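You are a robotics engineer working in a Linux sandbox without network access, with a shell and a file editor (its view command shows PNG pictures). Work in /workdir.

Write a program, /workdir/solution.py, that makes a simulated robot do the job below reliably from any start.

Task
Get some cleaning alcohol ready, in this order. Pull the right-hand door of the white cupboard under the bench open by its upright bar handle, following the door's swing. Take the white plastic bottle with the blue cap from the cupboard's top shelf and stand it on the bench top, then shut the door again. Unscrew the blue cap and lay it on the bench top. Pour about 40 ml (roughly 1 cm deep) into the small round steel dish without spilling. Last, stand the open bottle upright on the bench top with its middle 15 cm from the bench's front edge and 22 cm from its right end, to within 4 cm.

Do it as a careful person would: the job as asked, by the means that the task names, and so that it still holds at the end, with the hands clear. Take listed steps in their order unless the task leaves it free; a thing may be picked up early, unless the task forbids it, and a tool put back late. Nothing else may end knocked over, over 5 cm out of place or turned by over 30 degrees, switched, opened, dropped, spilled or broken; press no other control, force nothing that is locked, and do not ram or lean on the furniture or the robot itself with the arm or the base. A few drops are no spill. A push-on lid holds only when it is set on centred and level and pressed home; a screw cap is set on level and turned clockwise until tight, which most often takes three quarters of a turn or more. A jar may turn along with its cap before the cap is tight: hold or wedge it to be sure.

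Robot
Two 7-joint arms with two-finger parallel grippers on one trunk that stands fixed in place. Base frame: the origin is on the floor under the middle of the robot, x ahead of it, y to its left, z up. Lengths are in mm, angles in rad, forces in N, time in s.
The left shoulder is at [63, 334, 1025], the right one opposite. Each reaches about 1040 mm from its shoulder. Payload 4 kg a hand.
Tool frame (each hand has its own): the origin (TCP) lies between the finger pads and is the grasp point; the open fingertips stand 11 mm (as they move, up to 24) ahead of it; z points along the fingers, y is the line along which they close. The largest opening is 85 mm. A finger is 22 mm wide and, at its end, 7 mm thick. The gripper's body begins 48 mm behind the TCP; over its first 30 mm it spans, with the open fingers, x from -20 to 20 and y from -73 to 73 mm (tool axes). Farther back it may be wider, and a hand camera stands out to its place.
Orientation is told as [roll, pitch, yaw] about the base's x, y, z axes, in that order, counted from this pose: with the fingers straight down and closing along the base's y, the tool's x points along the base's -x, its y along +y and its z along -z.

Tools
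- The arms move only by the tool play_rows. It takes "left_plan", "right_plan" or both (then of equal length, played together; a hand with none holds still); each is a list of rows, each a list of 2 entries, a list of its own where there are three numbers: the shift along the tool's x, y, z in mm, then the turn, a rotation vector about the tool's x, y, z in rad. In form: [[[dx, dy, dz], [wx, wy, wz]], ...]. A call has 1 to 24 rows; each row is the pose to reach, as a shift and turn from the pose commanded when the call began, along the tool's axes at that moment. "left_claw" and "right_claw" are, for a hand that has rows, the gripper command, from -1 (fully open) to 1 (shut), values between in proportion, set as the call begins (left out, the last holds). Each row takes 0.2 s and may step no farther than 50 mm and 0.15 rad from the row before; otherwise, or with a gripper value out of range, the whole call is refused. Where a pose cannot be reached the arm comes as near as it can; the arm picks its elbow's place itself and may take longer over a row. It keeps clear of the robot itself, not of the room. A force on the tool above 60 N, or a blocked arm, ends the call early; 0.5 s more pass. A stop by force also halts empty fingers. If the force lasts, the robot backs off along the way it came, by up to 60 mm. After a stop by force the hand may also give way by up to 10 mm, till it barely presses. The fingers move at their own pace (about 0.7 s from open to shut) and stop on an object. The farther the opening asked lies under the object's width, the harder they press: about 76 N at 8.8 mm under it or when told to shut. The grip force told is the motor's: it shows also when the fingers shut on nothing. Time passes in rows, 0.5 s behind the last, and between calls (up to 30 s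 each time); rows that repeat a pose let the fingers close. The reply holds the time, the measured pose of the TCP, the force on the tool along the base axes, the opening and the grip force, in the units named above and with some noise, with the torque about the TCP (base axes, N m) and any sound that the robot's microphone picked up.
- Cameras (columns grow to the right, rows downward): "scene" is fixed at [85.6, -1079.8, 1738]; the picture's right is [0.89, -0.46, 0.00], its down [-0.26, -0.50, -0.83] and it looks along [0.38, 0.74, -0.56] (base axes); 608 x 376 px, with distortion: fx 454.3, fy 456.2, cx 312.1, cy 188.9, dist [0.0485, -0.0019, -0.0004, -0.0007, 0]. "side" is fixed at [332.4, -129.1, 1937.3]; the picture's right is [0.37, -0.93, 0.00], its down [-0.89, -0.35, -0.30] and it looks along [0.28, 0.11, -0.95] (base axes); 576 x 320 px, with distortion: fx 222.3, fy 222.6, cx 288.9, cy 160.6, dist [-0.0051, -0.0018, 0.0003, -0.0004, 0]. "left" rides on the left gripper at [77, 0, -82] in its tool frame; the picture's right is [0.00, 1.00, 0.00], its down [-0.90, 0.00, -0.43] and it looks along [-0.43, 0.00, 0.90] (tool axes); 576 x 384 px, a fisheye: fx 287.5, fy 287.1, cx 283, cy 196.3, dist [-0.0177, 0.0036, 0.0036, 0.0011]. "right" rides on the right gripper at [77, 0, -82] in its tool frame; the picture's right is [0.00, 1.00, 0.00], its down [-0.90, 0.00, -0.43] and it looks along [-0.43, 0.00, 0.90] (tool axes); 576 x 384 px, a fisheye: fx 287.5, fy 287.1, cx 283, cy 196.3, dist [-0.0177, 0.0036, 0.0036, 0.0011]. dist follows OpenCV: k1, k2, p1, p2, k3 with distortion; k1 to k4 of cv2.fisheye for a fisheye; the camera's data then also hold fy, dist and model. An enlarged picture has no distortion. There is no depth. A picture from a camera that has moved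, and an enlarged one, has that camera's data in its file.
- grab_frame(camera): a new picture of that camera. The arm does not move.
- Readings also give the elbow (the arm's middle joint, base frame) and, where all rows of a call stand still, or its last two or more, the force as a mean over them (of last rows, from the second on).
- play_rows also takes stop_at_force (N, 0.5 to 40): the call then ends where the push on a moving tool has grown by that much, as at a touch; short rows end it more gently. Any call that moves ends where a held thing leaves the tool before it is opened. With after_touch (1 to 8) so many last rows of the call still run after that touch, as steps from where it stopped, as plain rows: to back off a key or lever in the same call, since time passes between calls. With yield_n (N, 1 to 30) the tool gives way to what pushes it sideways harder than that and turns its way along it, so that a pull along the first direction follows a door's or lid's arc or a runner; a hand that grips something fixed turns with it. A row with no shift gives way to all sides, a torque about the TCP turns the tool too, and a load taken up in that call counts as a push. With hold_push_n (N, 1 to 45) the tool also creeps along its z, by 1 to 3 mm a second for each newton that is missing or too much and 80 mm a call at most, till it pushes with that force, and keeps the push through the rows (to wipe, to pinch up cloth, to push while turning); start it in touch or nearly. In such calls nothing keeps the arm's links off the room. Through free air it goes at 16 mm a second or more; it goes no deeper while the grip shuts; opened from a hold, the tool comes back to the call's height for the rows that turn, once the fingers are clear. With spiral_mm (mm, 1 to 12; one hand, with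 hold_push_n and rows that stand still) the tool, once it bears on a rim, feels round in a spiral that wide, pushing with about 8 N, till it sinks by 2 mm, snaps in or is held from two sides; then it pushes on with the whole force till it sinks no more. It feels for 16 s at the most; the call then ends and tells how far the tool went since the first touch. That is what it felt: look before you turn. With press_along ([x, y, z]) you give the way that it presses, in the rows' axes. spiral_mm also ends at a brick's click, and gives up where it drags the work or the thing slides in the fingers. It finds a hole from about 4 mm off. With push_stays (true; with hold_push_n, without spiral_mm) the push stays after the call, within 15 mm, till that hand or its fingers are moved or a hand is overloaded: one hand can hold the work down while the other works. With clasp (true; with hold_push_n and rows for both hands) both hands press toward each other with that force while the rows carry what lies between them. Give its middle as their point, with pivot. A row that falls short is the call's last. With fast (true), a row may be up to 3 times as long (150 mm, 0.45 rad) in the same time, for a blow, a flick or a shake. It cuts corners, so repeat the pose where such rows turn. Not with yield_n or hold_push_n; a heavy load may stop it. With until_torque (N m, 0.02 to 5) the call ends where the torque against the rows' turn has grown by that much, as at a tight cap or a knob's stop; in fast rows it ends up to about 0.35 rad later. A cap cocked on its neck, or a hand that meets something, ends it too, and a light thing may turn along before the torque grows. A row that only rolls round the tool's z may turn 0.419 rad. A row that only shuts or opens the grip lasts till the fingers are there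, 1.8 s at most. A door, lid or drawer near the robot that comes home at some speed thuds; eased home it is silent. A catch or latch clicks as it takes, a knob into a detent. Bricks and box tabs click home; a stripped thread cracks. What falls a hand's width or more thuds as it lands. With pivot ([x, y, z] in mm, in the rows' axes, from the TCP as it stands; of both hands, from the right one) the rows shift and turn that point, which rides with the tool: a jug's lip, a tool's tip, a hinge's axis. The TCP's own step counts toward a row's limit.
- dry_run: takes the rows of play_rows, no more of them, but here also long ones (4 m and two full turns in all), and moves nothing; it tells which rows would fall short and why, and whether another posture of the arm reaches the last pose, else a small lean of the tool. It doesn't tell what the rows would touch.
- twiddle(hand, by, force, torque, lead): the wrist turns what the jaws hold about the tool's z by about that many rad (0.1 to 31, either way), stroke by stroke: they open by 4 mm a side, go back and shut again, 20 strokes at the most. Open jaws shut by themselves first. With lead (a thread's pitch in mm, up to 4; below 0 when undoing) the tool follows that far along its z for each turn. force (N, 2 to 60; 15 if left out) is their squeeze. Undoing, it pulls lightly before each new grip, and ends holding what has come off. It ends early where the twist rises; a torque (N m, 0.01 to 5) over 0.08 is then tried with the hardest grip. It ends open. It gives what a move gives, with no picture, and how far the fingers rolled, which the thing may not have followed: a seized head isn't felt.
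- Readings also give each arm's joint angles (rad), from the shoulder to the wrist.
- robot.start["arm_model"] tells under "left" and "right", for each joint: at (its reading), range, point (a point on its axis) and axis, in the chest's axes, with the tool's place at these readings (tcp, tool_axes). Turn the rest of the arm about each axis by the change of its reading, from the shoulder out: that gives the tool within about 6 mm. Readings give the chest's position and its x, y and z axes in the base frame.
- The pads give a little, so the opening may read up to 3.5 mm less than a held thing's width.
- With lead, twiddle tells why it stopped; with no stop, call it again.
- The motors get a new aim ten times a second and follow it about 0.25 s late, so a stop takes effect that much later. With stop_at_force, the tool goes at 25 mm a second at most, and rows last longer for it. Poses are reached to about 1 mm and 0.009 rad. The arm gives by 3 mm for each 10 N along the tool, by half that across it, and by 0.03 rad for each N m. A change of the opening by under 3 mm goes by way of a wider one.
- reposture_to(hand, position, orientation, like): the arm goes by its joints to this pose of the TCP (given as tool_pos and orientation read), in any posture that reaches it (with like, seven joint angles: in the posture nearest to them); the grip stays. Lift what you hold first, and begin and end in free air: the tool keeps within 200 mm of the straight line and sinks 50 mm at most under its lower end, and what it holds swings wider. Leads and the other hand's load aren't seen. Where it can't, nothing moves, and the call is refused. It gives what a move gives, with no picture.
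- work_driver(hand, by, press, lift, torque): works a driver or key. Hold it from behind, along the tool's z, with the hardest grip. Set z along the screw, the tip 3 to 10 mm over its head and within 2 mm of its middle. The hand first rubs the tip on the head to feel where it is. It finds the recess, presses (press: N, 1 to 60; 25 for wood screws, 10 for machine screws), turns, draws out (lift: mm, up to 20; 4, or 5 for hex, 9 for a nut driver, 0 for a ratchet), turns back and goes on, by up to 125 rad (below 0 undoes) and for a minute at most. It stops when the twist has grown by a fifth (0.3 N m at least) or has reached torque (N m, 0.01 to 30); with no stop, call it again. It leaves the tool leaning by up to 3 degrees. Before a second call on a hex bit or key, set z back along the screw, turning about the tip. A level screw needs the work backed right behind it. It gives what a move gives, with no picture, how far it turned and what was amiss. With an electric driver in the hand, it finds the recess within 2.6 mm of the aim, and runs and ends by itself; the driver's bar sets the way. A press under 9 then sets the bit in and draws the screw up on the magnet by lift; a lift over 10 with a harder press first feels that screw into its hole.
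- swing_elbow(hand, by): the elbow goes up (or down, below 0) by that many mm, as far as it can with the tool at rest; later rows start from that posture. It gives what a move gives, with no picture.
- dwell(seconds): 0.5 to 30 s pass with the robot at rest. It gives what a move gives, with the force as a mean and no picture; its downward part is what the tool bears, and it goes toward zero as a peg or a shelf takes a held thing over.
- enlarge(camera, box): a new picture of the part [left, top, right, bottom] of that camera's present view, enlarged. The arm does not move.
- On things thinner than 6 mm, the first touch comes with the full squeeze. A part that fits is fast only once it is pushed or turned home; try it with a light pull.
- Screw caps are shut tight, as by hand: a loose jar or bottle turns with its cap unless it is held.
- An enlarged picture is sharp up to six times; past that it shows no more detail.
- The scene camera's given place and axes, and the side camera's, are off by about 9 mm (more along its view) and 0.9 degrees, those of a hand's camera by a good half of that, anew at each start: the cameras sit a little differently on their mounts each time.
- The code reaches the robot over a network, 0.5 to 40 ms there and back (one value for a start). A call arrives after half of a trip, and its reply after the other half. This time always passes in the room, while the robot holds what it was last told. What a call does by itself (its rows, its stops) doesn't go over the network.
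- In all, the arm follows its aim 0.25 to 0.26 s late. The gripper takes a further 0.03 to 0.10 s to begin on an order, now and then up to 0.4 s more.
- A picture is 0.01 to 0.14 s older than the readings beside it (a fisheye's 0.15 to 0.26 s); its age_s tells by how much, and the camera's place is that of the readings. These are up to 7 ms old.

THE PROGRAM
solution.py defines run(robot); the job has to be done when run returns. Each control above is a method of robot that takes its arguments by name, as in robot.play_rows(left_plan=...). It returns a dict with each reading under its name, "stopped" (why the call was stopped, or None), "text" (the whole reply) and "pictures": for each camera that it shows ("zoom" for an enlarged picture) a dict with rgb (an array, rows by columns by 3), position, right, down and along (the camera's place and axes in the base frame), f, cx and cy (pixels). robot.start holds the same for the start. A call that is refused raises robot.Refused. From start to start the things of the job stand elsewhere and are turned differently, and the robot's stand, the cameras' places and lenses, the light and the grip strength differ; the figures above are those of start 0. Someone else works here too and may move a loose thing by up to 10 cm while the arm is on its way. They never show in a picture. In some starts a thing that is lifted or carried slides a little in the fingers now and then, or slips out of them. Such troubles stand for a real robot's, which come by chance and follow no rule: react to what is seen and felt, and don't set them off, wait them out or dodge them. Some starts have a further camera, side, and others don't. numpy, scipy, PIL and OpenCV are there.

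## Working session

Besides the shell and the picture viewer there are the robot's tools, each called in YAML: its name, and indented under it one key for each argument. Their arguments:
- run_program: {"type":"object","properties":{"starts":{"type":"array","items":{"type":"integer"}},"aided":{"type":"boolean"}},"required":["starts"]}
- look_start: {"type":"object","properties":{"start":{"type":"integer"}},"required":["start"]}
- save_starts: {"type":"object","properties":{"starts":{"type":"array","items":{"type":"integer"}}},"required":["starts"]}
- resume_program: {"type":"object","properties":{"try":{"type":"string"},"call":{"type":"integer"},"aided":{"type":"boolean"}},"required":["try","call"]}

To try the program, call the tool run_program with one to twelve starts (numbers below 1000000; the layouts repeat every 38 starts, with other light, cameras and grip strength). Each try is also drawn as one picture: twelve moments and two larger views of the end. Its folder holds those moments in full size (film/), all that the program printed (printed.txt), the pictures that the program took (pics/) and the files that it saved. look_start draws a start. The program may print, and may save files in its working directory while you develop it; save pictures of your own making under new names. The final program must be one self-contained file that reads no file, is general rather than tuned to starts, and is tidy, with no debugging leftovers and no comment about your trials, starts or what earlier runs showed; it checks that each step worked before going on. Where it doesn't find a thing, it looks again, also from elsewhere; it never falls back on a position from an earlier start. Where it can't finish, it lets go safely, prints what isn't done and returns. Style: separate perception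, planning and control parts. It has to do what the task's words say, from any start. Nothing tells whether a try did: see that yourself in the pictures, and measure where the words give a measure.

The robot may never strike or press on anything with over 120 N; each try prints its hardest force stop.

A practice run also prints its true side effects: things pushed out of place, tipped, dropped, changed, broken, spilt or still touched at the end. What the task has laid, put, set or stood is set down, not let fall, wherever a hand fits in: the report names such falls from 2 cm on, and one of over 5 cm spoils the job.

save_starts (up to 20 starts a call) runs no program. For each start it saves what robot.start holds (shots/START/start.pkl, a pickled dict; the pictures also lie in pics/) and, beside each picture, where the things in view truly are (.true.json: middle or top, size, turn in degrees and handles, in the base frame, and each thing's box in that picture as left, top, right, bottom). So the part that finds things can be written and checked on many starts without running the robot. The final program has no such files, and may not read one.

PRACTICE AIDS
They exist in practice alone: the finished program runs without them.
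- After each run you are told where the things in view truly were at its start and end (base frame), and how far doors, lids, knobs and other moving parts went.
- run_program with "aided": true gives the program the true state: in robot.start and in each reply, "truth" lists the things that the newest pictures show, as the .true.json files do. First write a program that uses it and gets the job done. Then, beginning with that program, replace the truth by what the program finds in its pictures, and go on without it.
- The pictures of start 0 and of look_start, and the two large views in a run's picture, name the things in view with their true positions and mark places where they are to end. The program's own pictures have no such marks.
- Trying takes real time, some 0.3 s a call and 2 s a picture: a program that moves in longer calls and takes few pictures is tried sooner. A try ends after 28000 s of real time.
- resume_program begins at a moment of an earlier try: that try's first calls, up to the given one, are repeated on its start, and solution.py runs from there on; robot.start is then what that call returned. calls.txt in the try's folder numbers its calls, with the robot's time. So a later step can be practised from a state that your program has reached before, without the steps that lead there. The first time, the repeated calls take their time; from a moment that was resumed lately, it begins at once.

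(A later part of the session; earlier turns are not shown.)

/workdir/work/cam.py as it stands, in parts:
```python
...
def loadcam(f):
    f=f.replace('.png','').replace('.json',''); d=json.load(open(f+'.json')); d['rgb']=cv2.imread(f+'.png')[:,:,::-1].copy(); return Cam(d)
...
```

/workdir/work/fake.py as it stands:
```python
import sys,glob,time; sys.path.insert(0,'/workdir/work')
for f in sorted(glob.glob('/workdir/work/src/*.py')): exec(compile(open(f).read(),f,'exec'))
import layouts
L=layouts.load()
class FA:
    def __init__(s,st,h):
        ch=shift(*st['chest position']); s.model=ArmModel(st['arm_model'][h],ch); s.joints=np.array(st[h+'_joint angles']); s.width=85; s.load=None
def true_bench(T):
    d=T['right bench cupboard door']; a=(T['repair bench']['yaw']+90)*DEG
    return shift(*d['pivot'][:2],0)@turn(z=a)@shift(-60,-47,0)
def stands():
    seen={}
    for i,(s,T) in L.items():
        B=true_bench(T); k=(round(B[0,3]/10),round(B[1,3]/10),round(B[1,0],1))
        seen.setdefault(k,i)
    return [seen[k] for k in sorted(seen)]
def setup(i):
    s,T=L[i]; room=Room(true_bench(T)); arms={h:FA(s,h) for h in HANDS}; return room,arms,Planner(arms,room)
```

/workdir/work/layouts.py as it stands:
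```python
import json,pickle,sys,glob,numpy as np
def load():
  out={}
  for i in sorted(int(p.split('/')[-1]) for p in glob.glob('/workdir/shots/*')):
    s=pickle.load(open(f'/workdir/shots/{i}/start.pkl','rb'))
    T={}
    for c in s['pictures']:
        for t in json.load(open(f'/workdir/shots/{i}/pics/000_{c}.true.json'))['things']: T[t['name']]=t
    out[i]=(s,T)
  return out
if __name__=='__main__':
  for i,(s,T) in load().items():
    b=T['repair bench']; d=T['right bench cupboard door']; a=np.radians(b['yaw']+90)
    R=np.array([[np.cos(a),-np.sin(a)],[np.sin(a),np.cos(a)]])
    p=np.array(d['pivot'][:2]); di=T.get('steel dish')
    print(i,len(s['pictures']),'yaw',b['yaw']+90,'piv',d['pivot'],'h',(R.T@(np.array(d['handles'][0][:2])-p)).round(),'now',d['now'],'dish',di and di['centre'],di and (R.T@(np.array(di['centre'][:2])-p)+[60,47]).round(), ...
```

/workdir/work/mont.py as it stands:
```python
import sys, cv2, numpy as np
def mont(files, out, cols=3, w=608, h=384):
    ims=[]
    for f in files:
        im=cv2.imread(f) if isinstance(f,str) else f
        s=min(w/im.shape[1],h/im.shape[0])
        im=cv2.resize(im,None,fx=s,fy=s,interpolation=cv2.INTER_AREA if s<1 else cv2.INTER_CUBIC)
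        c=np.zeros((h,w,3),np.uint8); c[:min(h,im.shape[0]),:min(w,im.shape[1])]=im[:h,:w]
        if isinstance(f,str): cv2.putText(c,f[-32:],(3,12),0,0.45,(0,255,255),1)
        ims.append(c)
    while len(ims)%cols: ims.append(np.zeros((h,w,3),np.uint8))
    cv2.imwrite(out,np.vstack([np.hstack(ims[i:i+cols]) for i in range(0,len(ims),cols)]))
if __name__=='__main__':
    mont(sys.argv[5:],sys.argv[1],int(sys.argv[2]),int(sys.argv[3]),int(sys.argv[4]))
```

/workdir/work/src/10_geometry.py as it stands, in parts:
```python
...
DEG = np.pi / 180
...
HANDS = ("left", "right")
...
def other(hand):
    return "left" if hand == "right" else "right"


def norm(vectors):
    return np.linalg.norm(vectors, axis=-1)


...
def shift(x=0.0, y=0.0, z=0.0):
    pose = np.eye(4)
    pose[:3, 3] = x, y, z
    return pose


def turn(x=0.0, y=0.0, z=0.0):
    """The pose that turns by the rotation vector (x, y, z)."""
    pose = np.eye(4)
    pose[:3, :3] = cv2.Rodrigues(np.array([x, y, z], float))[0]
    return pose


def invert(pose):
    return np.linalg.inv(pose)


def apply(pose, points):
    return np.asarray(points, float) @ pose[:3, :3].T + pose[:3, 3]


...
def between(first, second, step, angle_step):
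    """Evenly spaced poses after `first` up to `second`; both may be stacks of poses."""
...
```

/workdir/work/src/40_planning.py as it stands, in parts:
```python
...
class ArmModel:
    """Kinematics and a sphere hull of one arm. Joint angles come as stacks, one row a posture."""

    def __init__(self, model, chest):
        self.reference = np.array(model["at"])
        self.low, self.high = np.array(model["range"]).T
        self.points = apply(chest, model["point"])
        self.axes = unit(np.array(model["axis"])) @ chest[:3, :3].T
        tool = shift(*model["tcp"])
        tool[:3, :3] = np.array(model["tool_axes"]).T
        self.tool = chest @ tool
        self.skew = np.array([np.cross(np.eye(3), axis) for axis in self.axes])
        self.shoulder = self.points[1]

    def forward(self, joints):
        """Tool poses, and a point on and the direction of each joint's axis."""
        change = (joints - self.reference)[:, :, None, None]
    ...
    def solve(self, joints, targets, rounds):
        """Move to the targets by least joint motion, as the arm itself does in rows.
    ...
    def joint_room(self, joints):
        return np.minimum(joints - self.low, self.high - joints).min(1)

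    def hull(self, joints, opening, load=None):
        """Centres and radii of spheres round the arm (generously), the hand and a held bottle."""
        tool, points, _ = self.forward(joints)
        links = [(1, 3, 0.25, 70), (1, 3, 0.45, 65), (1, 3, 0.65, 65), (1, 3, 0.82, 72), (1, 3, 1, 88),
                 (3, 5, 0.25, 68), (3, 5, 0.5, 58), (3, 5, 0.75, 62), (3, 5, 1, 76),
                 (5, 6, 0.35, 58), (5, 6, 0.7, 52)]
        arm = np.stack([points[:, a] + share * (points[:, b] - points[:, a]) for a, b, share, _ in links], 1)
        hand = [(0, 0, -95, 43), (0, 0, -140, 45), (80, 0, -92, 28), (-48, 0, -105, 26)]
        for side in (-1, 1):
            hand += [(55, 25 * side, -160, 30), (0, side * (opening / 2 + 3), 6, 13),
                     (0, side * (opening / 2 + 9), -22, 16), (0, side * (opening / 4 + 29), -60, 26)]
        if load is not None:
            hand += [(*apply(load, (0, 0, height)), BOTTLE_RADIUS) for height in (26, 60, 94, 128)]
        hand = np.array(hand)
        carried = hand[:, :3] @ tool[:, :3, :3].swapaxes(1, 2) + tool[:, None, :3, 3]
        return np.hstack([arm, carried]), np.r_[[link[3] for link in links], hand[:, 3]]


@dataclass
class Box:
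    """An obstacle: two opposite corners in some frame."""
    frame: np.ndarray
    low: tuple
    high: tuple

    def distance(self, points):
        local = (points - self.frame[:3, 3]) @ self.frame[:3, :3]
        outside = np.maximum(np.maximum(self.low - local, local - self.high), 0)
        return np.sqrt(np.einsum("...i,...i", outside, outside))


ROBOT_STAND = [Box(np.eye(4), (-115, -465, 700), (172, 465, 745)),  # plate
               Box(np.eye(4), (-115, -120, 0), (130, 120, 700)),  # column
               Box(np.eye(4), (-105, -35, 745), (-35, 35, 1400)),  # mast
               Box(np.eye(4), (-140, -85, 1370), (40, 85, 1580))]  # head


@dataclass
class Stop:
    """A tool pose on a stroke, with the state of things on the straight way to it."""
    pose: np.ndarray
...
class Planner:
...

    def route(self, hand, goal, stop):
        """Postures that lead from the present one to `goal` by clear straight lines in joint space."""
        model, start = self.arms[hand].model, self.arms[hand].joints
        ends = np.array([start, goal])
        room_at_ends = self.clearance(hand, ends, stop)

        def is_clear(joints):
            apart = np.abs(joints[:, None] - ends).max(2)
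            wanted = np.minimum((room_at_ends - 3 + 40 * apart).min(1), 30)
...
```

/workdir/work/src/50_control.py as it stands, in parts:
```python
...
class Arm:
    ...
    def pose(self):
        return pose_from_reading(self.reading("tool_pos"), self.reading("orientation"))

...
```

View /workdir/work/m.png

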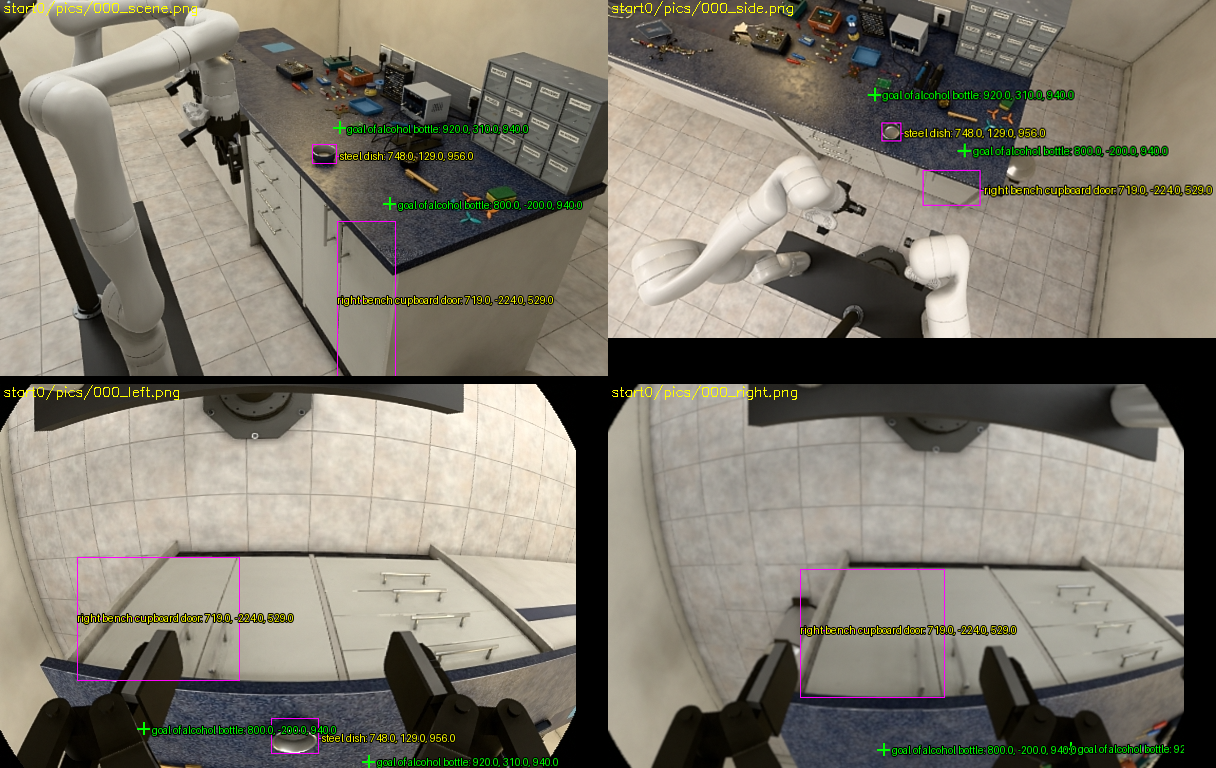

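```bash
cd /workdir && ls runs/006_start12/pics/*.png | xargs -n1 basename | tr '\n' ' '; echo; ls runs/010_start12/pics/*.png | xargs -n1 basename | tr '\n' ' '; ls runs/006_start12; F=$(ls runs/006_start12/pics/*.png | grep -v 000_ | sed -n '1p;2p;4p;5p;6p;7p;10p'); G=$(ls runs/010_start12/pics/*.png | grep -v 000_ | sed -n '3p;4p;9p;11p;12p'); python3 work/mont.py work/m.png 3 576 384 $F $G
```

```text
000_left.png 000_right.png 000_scene.png 000_side.png 023_left.png 032_left.png 050_right.png 060_right.png 077_left.png 080_left.png 084_left.png 088_left.png 103_left.png 110_left.png 122_right.png 131_right.png 149_left.png 157_left.png 177_left.png 180_left.png 184_left.png 
185_left.png 186_scene.png 187_side.png 188_left.png 194_right.png 197_right.png 199_left.png 200_scene.png 206_left.png 209_left.png 216_right.png 231_left.png 233_right.png 236_left.png 237_right.png 241_left.png 242_right.png 245_left.png 246_right.png 250_left.png 251_right.png 254_left.png 255_right.png 259_left.png 260_right.png 263_left.png 264_right.png 268_left.png 269_right.png 272_left.png 273_right.png 277_left.png 278_right.png 281_left.png 282_right.png calls.txt
film
film.png
pics
printed.txt
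solution.py
```

View /workdir/work/m.png

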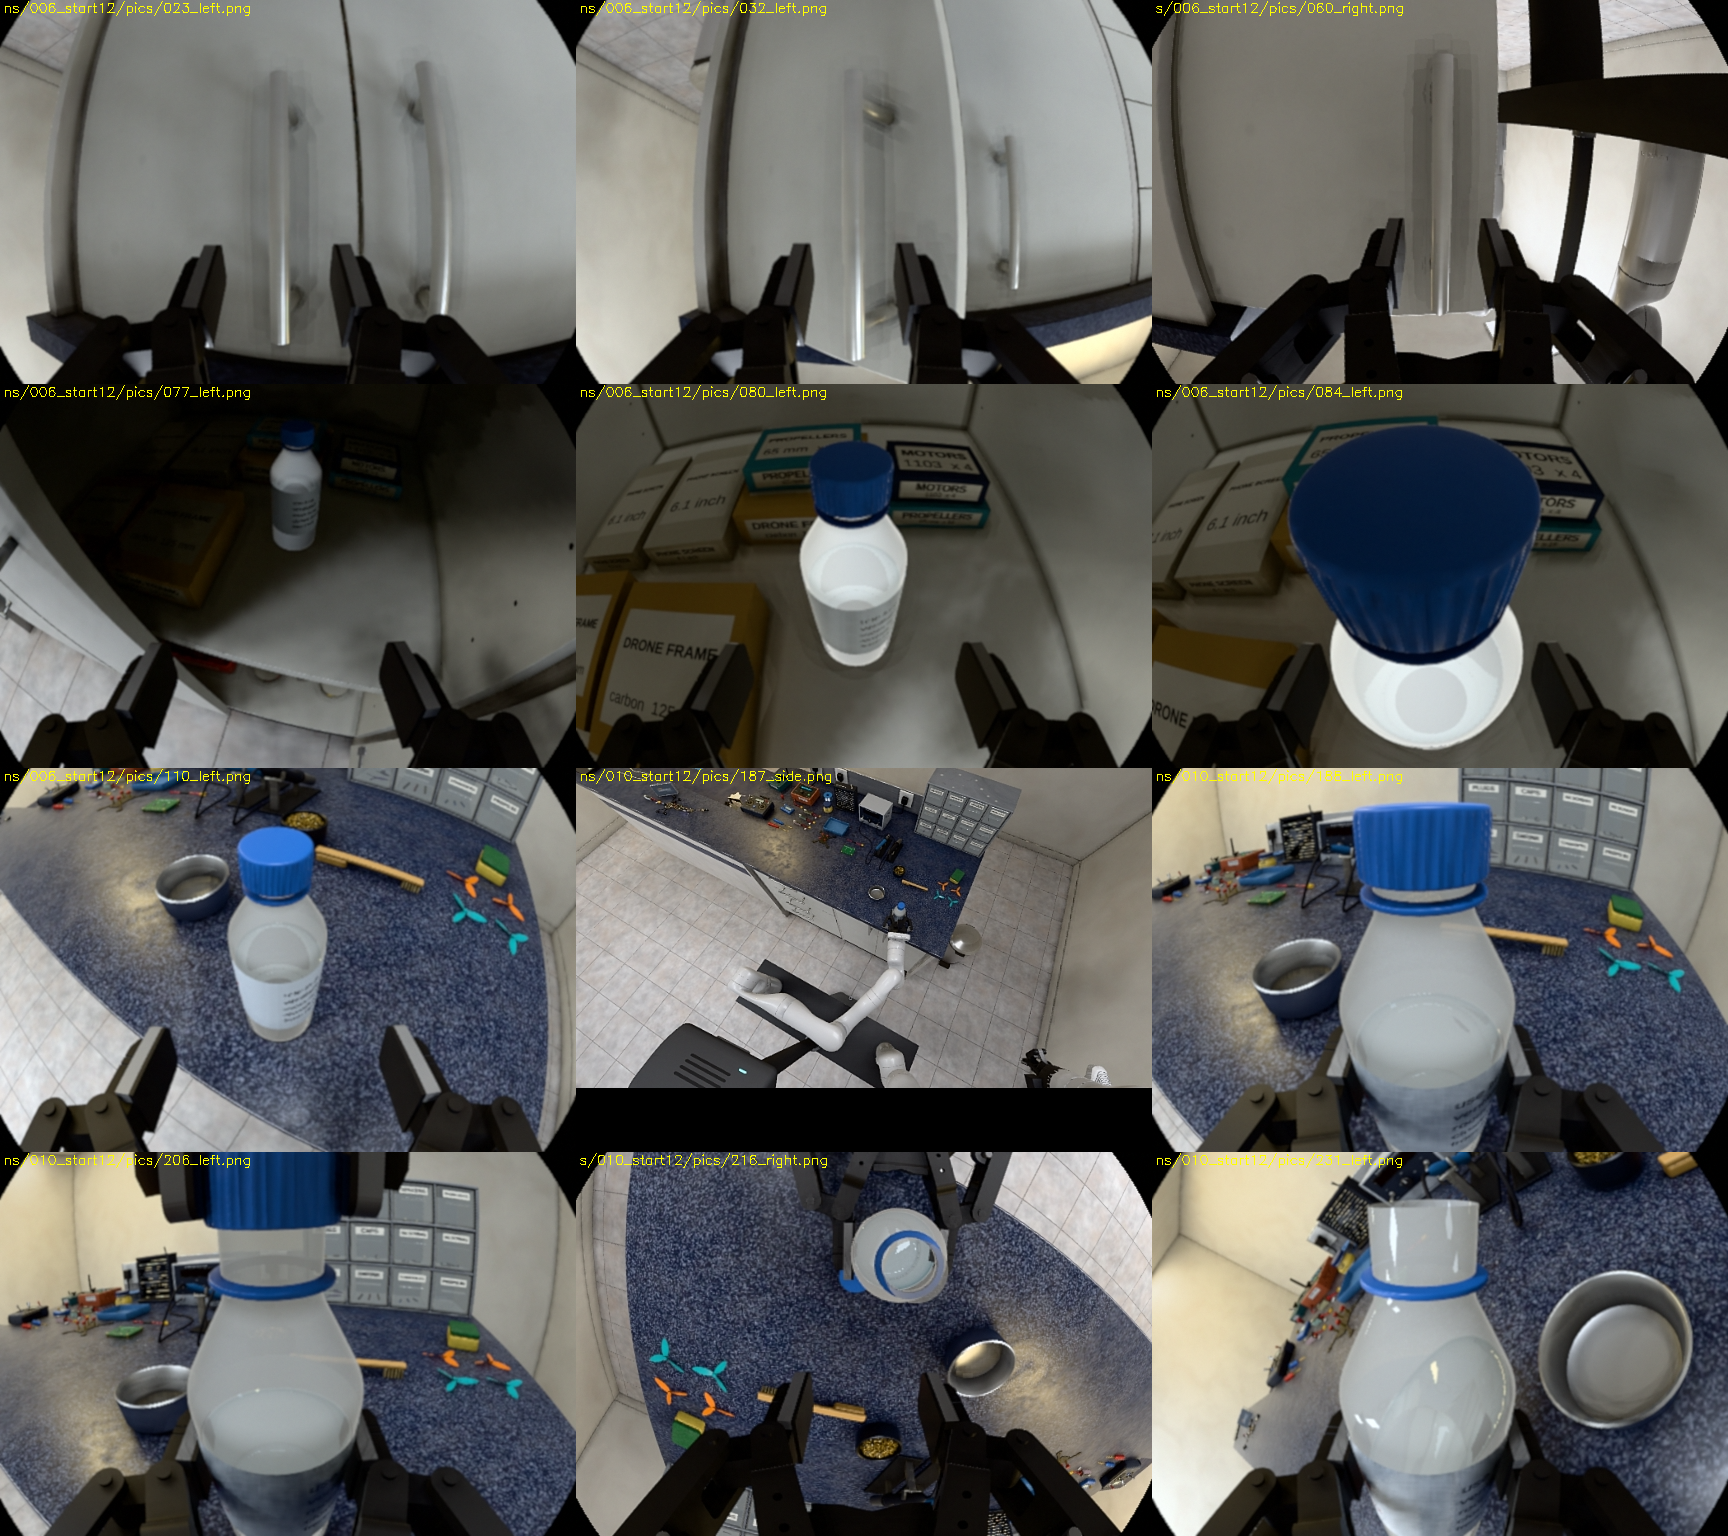

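```bash
cd /workdir && grep -a -n "twiddle\|come off\|mean\|'lid'" runs/010_start12/printed.txt | cut -c1-420 | head -12; grep -a -n "stop_at_force\|click" runs/006_start12/printed.txt runs/010_start12/printed.txt | cut -c1-520; grep -a "alcohol bottle'" runs/010_start12/printed.txt | tail -1 | cut -c1-600; python3 - <<'E'
exec(open('/workdir/work/fake.py').read())
s=L[0][0]; print(s.keys()); print(s['arm_model']['left']['range']); print(s['pictures']['left'].keys())
import numpy as np
print(np.array([L[i][0]['left_tool_pos']+L[i][0]['right_tool_pos']+L[i][0]['chest position'] for i in L]).min(0),np.array([L[i][0]['left_tool_pos']+L[i][0]['right_tool_pos']+L[i][0]['chest position'] for i in L]).max(0))
for i in range(38):
    B=true_bench(L[i][1]); d=L[i][1].get('steel dish'); print(i,B[:2,3].round().tolist(),round(B[1,0],1),d and apply(invert(B),d['centre'])[:2].round().tolist(),end=' | ')
E
```

```text
10:   #8 t=289.1 [206] dwell {'seconds': 0.5}  left_mean force: [-0.1, 0.08, -1.67] | right_mean force: [-0.04, -0.13, 0.16]
13:   #11 t=291.5 [209] dwell {'seconds': 0.5}  left_mean force: [-0.03, 0.17, -1.62] | right_mean force: [-0.03, -0.16, -0.26]
15:   #13 t=292.5 [211] dwell {'seconds': 0.5}  left_mean force: [0.15, 0.17, -1.74] | right_mean force: [0.04, -0.07, -0.29]
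19:   #17 t=295.2 [216] dwell {'seconds': 1}  left_mean force: [0.2, -0.05, -1.73] | right_mean force: [-0.24, -0.04, 0.31]
20:   #18 t=342.6 [265] twiddle {'by': -12, 'force': 40, 'lead': -3} R [596.5, -114.0, 1119.2] F[0.0, 0.0, -0.2] T[0.05, 0.0, 0.0] w29.9/77.4 q[0.01, 0.61, -0.82, 0.96, 0.48, 1.52, 2.85] fingers rolled: -7.871 | strokes: 5 | stopped: it has come off its thread and is still held
24:stopped: it has come off its thread and is still held
25:   #19 t=343.6 [267] dwell {'seconds': 0.5}  left_mean force: [0.03, -0.1, -1.49] | right_mean force: [0.17, -0.15, -0.29]
28:{'name': 'lid', 'centre': [600.0, -113.0, 1102.0], 'size': [30.0, 30.0, 16.0], 'yaw': -146.0, 'tilt': 12, 'foot_top_z': [1090.0, 1113.0]}
31:   #22 t=346.9 [272] dwell {'seconds': 0.5}  left_mean force: [-0.03, 0.23, -1.47] | right_mean force: [-0.14, -0.36, 0.07]
34:{'name': 'lid', 'centre': [592.0, -115.0, 1141.0], 'size': [30.0, 30.0, 16.0], 'yaw': -146.0, 'tilt': 12, 'foot_top_z': [1129.0, 1152.0]}
41:   #29 t=356.5 [285] dwell {'seconds': 0.5}  left_mean force: [0.19, 0.09, -1.55] | right_mean force: [-0.11, 0.25, -0.06]
44:{'name': 'lid', 'centre': [664.0, -113.0, 948.0], 'size': [30.0, 30.0, 16.0], 'yaw': -144.0, 'tilt': 0, 'foot_top_z': [940.0, 956.0]}
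runs/006_start12/printed.txt:102:   #83 t=156.8 [132] play_rows {'stop_at_force': 4} L [628.1, -99.6, 1007.6] F[1.0, 0.0, 0.6] T[0.01, -0.09, 0.0] w51.7/47.0 q[1.36, 1.14, 1.03, 0.88, 0.14, 1.18, -1.44] stopped in row 11 (left hand): the force on the tool changed by as much as was asked; the commanded pose now lies on the row's line, as far along as the tool got
runs/006_start12/printed.txt:150:   #123 t=231.3 [192] play_rows L [567.9, -70.1, 783.5] F[-0.3, 1.7, 0.2] T[0.26, 0.16, -0.16] w11.5/66.0 q[0.48, 1.07, -0.4, 2.04, -0.34, -1.06, -2.73] heard: click
runs/010_start12/printed.txt:38:   #26 t=352.8 [281] play_rows {'stop_at_force': 4} R [657.0, -111.6, 1017.5] F[1.2, 1.0, 1.0] T[-0.02, 0.1, -0.02] w29.9/78.0 q[-0.04, 0.85, -1.01, 0.99, 0.75, 1.41, 2.76] stopped in row 5 (right hand): the force on the tool changed by as much as was asked; the commanded pose now lies on the row's line, as far along as the tool got
{'name': 'alcohol bottle', 'centre': [650.0, 112.0, 1020.0], 'size': [52.0, 52.0, 148.0], 'yaw': 58.0, 'tilt': 88, 'foot_top_z': [990.0, 1050.0]}
dict_keys(['stopped', 'text', 't', 'left_tool_pos', 'left_orientation', 'left_contact_force', 'left_ft_torque', 'left_width', 'left_grip_force', 'left_joint angles', 'left_elbow', 'right_tool_pos', 'right_orientation', 'right_contact_force', 'right_ft_torque', 'right_width', 'right_grip_force', 'right_joint angles', 'right_elbow', 'chest position', 'chest axes', 'pictures', 'arm_model'])
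[[-3.05433, 3.05433], [-2.19911, 2.19911], [-3.05433, 3.05433], [0.03491, 2.53073], [-3.05433, 3.05433], [-2.04204, 2.04204], [-3.05433, 3.05433]]
dict_keys(['position', 'right', 'down', 'along', 'f', 'cx', 'cy', 'fy', 'dist', 'model', 'age_s', 'rgb'])
[ 2.6000e+02  3.1600e+01  1.1827e+03  2.9060e+02 -2.7690e+02  1.1829e+03
 -2.0000e-01 -2.0000e-01  1.0246e+03] [4.5860e+02 4.3290e+02 1.2271e+03 3.9500e+02 7.2900e+01 1.2510e+03
 2.0000e-01 2.0000e-01 1.0250e+03]
0 [650.0, -420.0] 0.0 [98.0, 549.0] | 1 [700.0, -371.0] 0.0 [188.0, 315.0] | 2 [500.0, -221.0] 0.0 [52.0, 566.0] | 3 [600.0, -371.0] 0.0 [122.0, 479.0] | 4 [650.0, -421.0] 0.0 [209.0, 316.0] | 5 [600.0, -321.0] 0.0 [143.0, 454.0] | 6 [722.0, 197.0] 0.7 [224.0, 478.0] | 7 [650.0, -371.0] 0.0 [50.0, 321.0] | 8 [500.0, -421.0] 0.0 [137.0, 319.0] | 9 [650.0, -421.0] 0.0 [216.0, 391.0] | 10 [550.0, -271.0] 0.0 [141.0, 437.0] | 11 [600.0, -320.0] 0.0 [230.0, 537.0] | 12 [550.0, -371.0] 0.0 [154.0, 422.0] | 13 [700.0, -371.0] 0.0 [174.0, 303.0] | 14 [600.0, -321.0] 0.0 [100.0, 440.0] | 15 [550.0, -270.0] 0.0 [179.0, 594.0] | 16 [600.0, -321.0] 0.0 [162.0, 453.0] | 17 [650.0, -420.0] 0.0 [176.0, 413.0] | 18 [550.0, -271.0] 0.0 [98.0, 606.0] | 19 [600.0, -321.0] 0.0 [98.0, 386.0] | 20 [550.0, -271.0] 0.0 [148.0, 534.0] | 21 [600.0, -320.0] 0.0 [54.0, 520.0] | 22 [600.0, -321.0] 0.0 [71.0, 331.0] | 23 [500.0, -420.0] 0.0 [169.0, 434.0] | 24 [550.0, -271.0] 0.0 [40.0, 195.0] | 25 [650.0, -370.0] 0.0 [184.0, 306.0] | 26 [600.0, -420.0] 0.0 [155.0, 631.0] | 27 [500.0, -320.0] 0.0 [206.0, 593.0] | 28 [550.0, -371.0] 0.0 [103.0, 523.0] | 29 [600.0, -420.0] 0.0 [195.0, 350.0] | 30 [600.0, -421.0] 0.0 [124.0, 546.0] | 31 [722.0, 197.0] 0.7 [185.0, 350.0] | 32 [500.0, -321.0] 0.0 [206.0, 397.0] | 33 [500.0, -320.0] 0.0 [115.0, 642.0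] | 34 [650.0, -370.0] 0.0 [41.0, 486.0] | 35 [650.0, -420.0] 0.0 [73.0, 354.0] | 36 [650.0, -371.0] 0.0 [75.0, 339.0] | 37 [686.0, 233.0] 0.7 [65.0, 366.0] | 
```

```bash
cd /workdir && cat > work/src/20_workplace.py <<'E'
# ======================================================================================
# The workplace. The bench frame lies on the floor under the bench top's front right
# corner: x runs to the back of the bench, y along its front edge to the left, z up.
# A thing's place is the middle of its foot.
# ======================================================================================

BENCH_TOP, BENCH_UNDERSIDE, SHELF_TOP = 940.0, 908.0, 537.0
GOAL = (150.0, 220.0, BENCH_TOP)
HINGE = (60.0, 47.0, 0.0)
DOOR_WIDTH, DOOR_AJAR, DOOR_OPEN = 297.0, 35 * DEG, 95 * DEG
HANDLE, HANDLE_WIDTH = (-38.0, 252.0, 782.0), 12.0  # the middle of the bar, from the hinge
BOTTLE_RADIUS, BOTTLE_HEIGHT, NECK_RADIUS = 26.0, 148.0, 12.0
CAP_RADIUS, CAP_HEIGHT, CAP_SEAT = 15.0, 16.0, 136.0
DISH_RADIUS, DISH_HEIGHT = 40.0, 32.0
SIZES = {"bottle": (BOTTLE_RADIUS, CAP_SEAT + CAP_HEIGHT), "cap": (CAP_RADIUS, CAP_HEIGHT),
         "dish": (DISH_RADIUS, DISH_HEIGHT)}


@dataclass
class Box:
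    """An obstacle: two opposite corners in some frame, widened sideways by `radius`."""
    frame: np.ndarray
    low: tuple
    high: tuple
    radius: float = 0.0

    def distance(self, points):
        local = (points - self.frame[:3, 3]) @ self.frame[:3, :3]
        x, y, z = np.maximum(np.maximum(self.low - local, local - self.high), 0).T
        return np.sqrt(np.maximum(np.sqrt(x * x + y * y) - self.radius, 0) ** 2 + z * z).T


class Room:
    """What is known of the workplace just now."""

    def __init__(self):
        self.bench = None
        self.door = 0.0
        self.places = {}  # of the loose things that stand somewhere
        self.bare = None  # points of the bench top with nothing on or near them

    def door_frame(self, angle):
        return self.bench @ shift(*HINGE) @ turn(z=angle)

    def door_angle(self, handle):
        x, y, _ = apply(invert(self.door_frame(0)), handle)
        return np.arctan2(-x, y) - np.arctan2(-HANDLE[0], HANDLE[1])

    def obstacles(self, door=None):
        if self.bench is None:
            return [("unseen", Box(np.eye(4), (300, -2000, 0), (2000, 2000, 1100))),
                    ("unseen", Box(np.eye(4), (650, -2000, 0), (2000, 2000, 2500)))]
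        leaf = self.door_frame(self.door if door is None else door)
        loose = [(name, Box(shift(*place), (0, 0, 0), (0, 0, SIZES[name][1]), SIZES[name][0]))
                 for name, place in self.places.items()]
        return [("top", Box(self.bench, (0, 0, BENCH_UNDERSIDE), (800, 3000, BENCH_TOP))),
                ("tools", Box(self.bench, (280, 0, BENCH_TOP), (800, 3000, 980))),
                ("tools", Box(self.bench, (360, 0, BENCH_TOP), (800, 3000, 1080))),
                ("back", Box(self.bench, (450, 0, BENCH_TOP), (800, 3000, 1300))),
                ("side", Box(self.bench, (40, 0, 0), (800, 66, BENCH_UNDERSIDE))),
                ("fronts", Box(self.bench, (60, 345, 0), (800, 3000, BENCH_UNDERSIDE))),
                ("fronts", Box(self.bench, (15, 384, 0), (60, 3000, 860))),
                ("shelf", Box(self.bench, (78, 0, 0), (800, 700, SHELF_TOP))),
                ("stock", Box(self.bench, (125, 322, SHELF_TOP), (800, 700, 582))),
                ("stock", Box(self.bench, (350, 0, SHELF_TOP), (800, 700, 630))),
                ("wall", Box(self.bench, (-2000, -1500, 0), (800, -1000, 2500))),
                ("door", Box(leaf, (0, 0, 140), (18, DOOR_WIDTH, 906))),
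                ("handle", Box(leaf, (-44, 246, 705), (0, 258, 860)))] + loose


E
python3 - <<'E'
import re
p='/workdir/work/src/40_planning.py'; s=open(p).read()
a=s.index('    def hull(self'); b=s.index('    def route(self')
new='''    def hull(self, joints, opening, load=None):
        """Centres and radii of spheres round the arm (generously), the hand and a held bottle."""
        tool, points, _ = self.forward(joints)
        hand = [(0, 0, -95, 43), (0, 0, -140, 45), (80, 0, -92, 28), (-48, 0, -105, 26)]
        for side in (-1, 1):
            hand += [(55, 25 * side, -160, 30), (0, side * (opening / 2 + 3), 6, 13),
                     (0, side * (opening / 2 + 9), -22, 16), (0, side * (opening / 4 + 29), -60, 26)]
        parts = [(tool, np.array(hand))]
        if load is not None:
            parts.append((tool @ load, self.BOTTLE))
        centres = [np.stack([points[:, a] + share * (points[:, b] - points[:, a]) for a, b, share, _ in self.LINKS], 1)]
        centres += [spheres[:, :3] @ pose[:, :3, :3].swapaxes(1, 2) + pose[:, None, :3, 3] for pose, spheres in parts]
        radii = [[link[3] for link in self.LINKS]] + [spheres[:, 3] for _, spheres in parts]
        return np.hstack(centres), np.hstack(radii)


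@dataclass
class ArmState:
    """An arm as it is expected to stand later."""
    model: ArmModel
    joints: np.ndarray
    aim: np.ndarray
    width: float
    load: np.ndarray


@dataclass
class Stop:
    """A tool pose on a stroke, with the state of things on the straight way to it."""
    pose: np.ndarray
    opening: float = 85.0
    load: np.ndarray = None  # the held bottle's foot in the tool frame
    door: float = None  # the door's angle where it differs from the present one
    ignore: tuple = ()  # obstacles that are meant to be touched or passed closely


@dataclass
class Stroke:
    """One way of doing a step: a hand and the straight moves that it makes."""
    hand: str
    stops: list
    cost: float = 0.0
    details: object = None
    start: np.ndarray = None  # the postures that it begins and ends in, once chosen
    end: np.ndarray = None
    margin: float = 0.0  # 1 is ample room to obstacles, joint limits and singularities; 0 is none

    @property
    def poses(self):
        return [stop.pose for stop in self.stops]


def best_first(strokes):
    return sorted((stroke for stroke in strokes if stroke.margin > 0), key=lambda stroke: stroke.cost - stroke.margin)


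class Planner:
    """Chooses among strokes, and finds routes through free air between postures."""

    STAND = [Box(np.eye(4), (-115, -465, 700), (172, 465, 745)),  # plate
             Box(np.eye(4), (-115, -120, 0), (130, 120, 700)),  # column
             Box(np.eye(4), (-105, -35, 745), (-35, 35, 1400)),  # mast
             Box(np.eye(4), (-140, -85, 1370), (40, 85, 1580))]  # head

    def __init__(self, arms, room):
        self.arms, self.room = arms, room
        self.random = np.random.default_rng(0)

    def clearance(self, hand, joints, stop):
        """Least distance of each posture from the room, the stand and the other arm."""
        model, second = self.arms[hand].model, self.arms[other(hand)]
        centres, radii = model.hull(joints, stop.opening, stop.load)
        links = len(model.LINKS)
        free = np.full(centres.shape[:2], np.inf)
        for name, box in self.room.obstacles(stop.door) + [("stand", box) for box in self.STAND]:
            part = np.s_[:, :links + 4] if name in stop.ignore else np.s_[:]
            free[part] = np.minimum(free[part], box.distance(centres[part]))
        for arm, first in ((model, 6), (second.model, 0)):
            base = Box(shift(*arm.shoulder), (0, 0, -300), (0, 0, 0))
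            free[:, first:] = np.minimum(free, base.distance(centres) - 75)[:, first:]
        others, sizes = second.model.hull(second.joints[None], second.width, second.load)
        apart = distance_matrix(centres.reshape(-1, 3), others[0]).reshape(*free.shape, -1) - sizes - 10
        if "other hand" in stop.ignore:
            apart[:, links:, links:] = np.inf
        return (np.minimum(free, apart.min(2)) - radii).min(1)

    def postures(self, hand, targets, tries):
        """Distinct postures that reach the targets, found from random seeds, and the target of each."""
        model = self.arms[hand].model
        index = np.repeat(np.arange(len(targets)), tries)
        seeds = self.random.uniform(model.low, model.high, (len(index), 7))
        seeds[::3] = self.arms[hand].joints + self.random.normal(0, 0.4, seeds[::3].shape)
        seeds[::tries] = self.arms[hand].joints
        joints, reached, _ = model.solve(seeds, targets[index], 25)
        joints, index = ((joints + np.pi) % (2 * np.pi) - np.pi)[reached], index[reached]
        distinct = np.unique(np.c_[index, np.round(joints / 0.4)], axis=0, return_index=True)[1]
        return joints[distinct], index[distinct]

    def follow(self, strokes, starts, index, before):
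        """Play one hand's like-shaped strokes through from the given postures and tool poses."""
        hand = strokes[0].hand
        model = self.arms[hand].model
        margins, joints = np.ones(len(starts)), starts.copy()
        for stops in zip(*(stroke.stops for stroke in strokes)):
            after, loads = np.array([stop.pose for stop in stops]), np.array([stop.load for stop in stops])
            for poses in between(before, after, 35, 0.15):
                live = np.flatnonzero(margins > 0)
                if not len(live):
                    return []
                stop = stops[0] if stops[0].load is None else replace(stops[0], load=loads[index[live]])
                joints[live], reached, agility = model.solve(joints[live], poses[index[live]], 3)
                margins[live] = np.minimum.reduce([
                    margins[live], reached, self.clearance(hand, joints[live], stop) / 20,
                    (model.joint_room(joints[live]) - 0.04) / 0.3, (agility - 0.04) / 0.1])
            before = after
        travel = 0.03 * norm(starts - self.arms[hand].joints)
        return [replace(strokes[number], start=start, end=end, margin=margin, cost=strokes[number].cost + cost)
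                for number, start, end, margin, cost in zip(index, starts, joints, margins, travel) if margin > 0]

    def rank(self, strokes, tries=48):
        """The strokes that are feasible from some posture, with that posture, the best first."""
        ranked = []
        for hand in HANDS:
            own = [stroke for stroke in strokes if stroke.hand == hand]
            if own:
                firsts = np.array([stroke.poses[0] for stroke in own])
                ranked += self.follow(own, *self.postures(hand, firsts, tries), firsts)
        return best_first(ranked)

    def onward(self, strokes):
        """Those of one hand's strokes that it can go straight on to, the best first."""
        arm, count = self.arms[strokes[0].hand], len(strokes)
        return best_first(self.follow(strokes, np.tile(arm.joints, (count, 1)), np.arange(count),
                                      np.tile(arm.aim, (count, 1, 1))))

    def with_sequel(self, ranked, sequel, enough=4):
        """Those ranked strokes after which `sequel(planner, hand)` finds a way on, judged together with it."""
        kept = []
        for stroke in ranked[:15 * enough]:
            last = stroke.stops[-1]
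            later = ArmState(self.arms[stroke.hand].model, stroke.end, last.pose, last.opening, last.load)
            for following in sequel(Planner({**self.arms, stroke.hand: later}, self.room), stroke.hand)[:1]:
                kept.append(replace(stroke, margin=min(stroke.margin, following.margin),
                                    cost=stroke.cost + following.cost))
            if len(kept) == enough:
                break
        return best_first(kept)

'''
s=s[:a]+new+s[b:]
s=s.replace('''one row a posture."""

''','''one row a posture."""

    # Spheres along the links: between which joints, how far along, and the radius.
    LINKS = [(1, 3, 0.25, 70), (1, 3, 0.45, 65), (1, 3, 0.65, 65), (1, 3, 0.82, 72), (1, 3, 1, 88),
             (3, 5, 0.25, 68), (3, 5, 0.5, 58), (3, 5, 0.75, 62), (3, 5, 1, 76), (5, 6, 0.35, 58), (5, 6, 0.7, 52)]
    BOTTLE = np.array([(0, 0, 20, 30), (0, 0, 56, 27), (0, 0, 92, 27), (0, 0, 136, 16)], float)

''',1)
open(p,'w').write(s)
E
python3 - <<'E'
exec(open('/workdir/work/cam.py').read())
import mont
E
cd work; python3 - <<'E'
from cam import *; import mont
ims=[]
B=lambda x: x+np.array([550,-371,0])
for f in ('077_left','080_left'):
    c=loadcam('/workdir/runs/006_start12/pics/'+f); print(c.p-[550,-371,0]); im=(255*(c.rgb[:,:,::-1]/255.)**(0.4 if '77' in f else .7)).astype(np.uint8); im=cv2.resize(im,None,fx=1.5,fy=1.5)
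    for lo,hi,col in (((125,322,537),(282,452,582),(0,255,255)),((350,48,537),(560,700,630),(0,0,255)),((78,48,537),(560,700,537),(0,255,0))): box(im,c,lo,hi,col,1.5,B)
    ims.append(im)
mont.mont(ims,'m.png',2,864,576)
E
```

```text
[  9.7 207.3 808. ]
[165.  256.3 747.8]Traceback (most recent call last):
  File "<stdin>", line 2, in <module>
ModuleNotFoundError: No module named 'mont'
```

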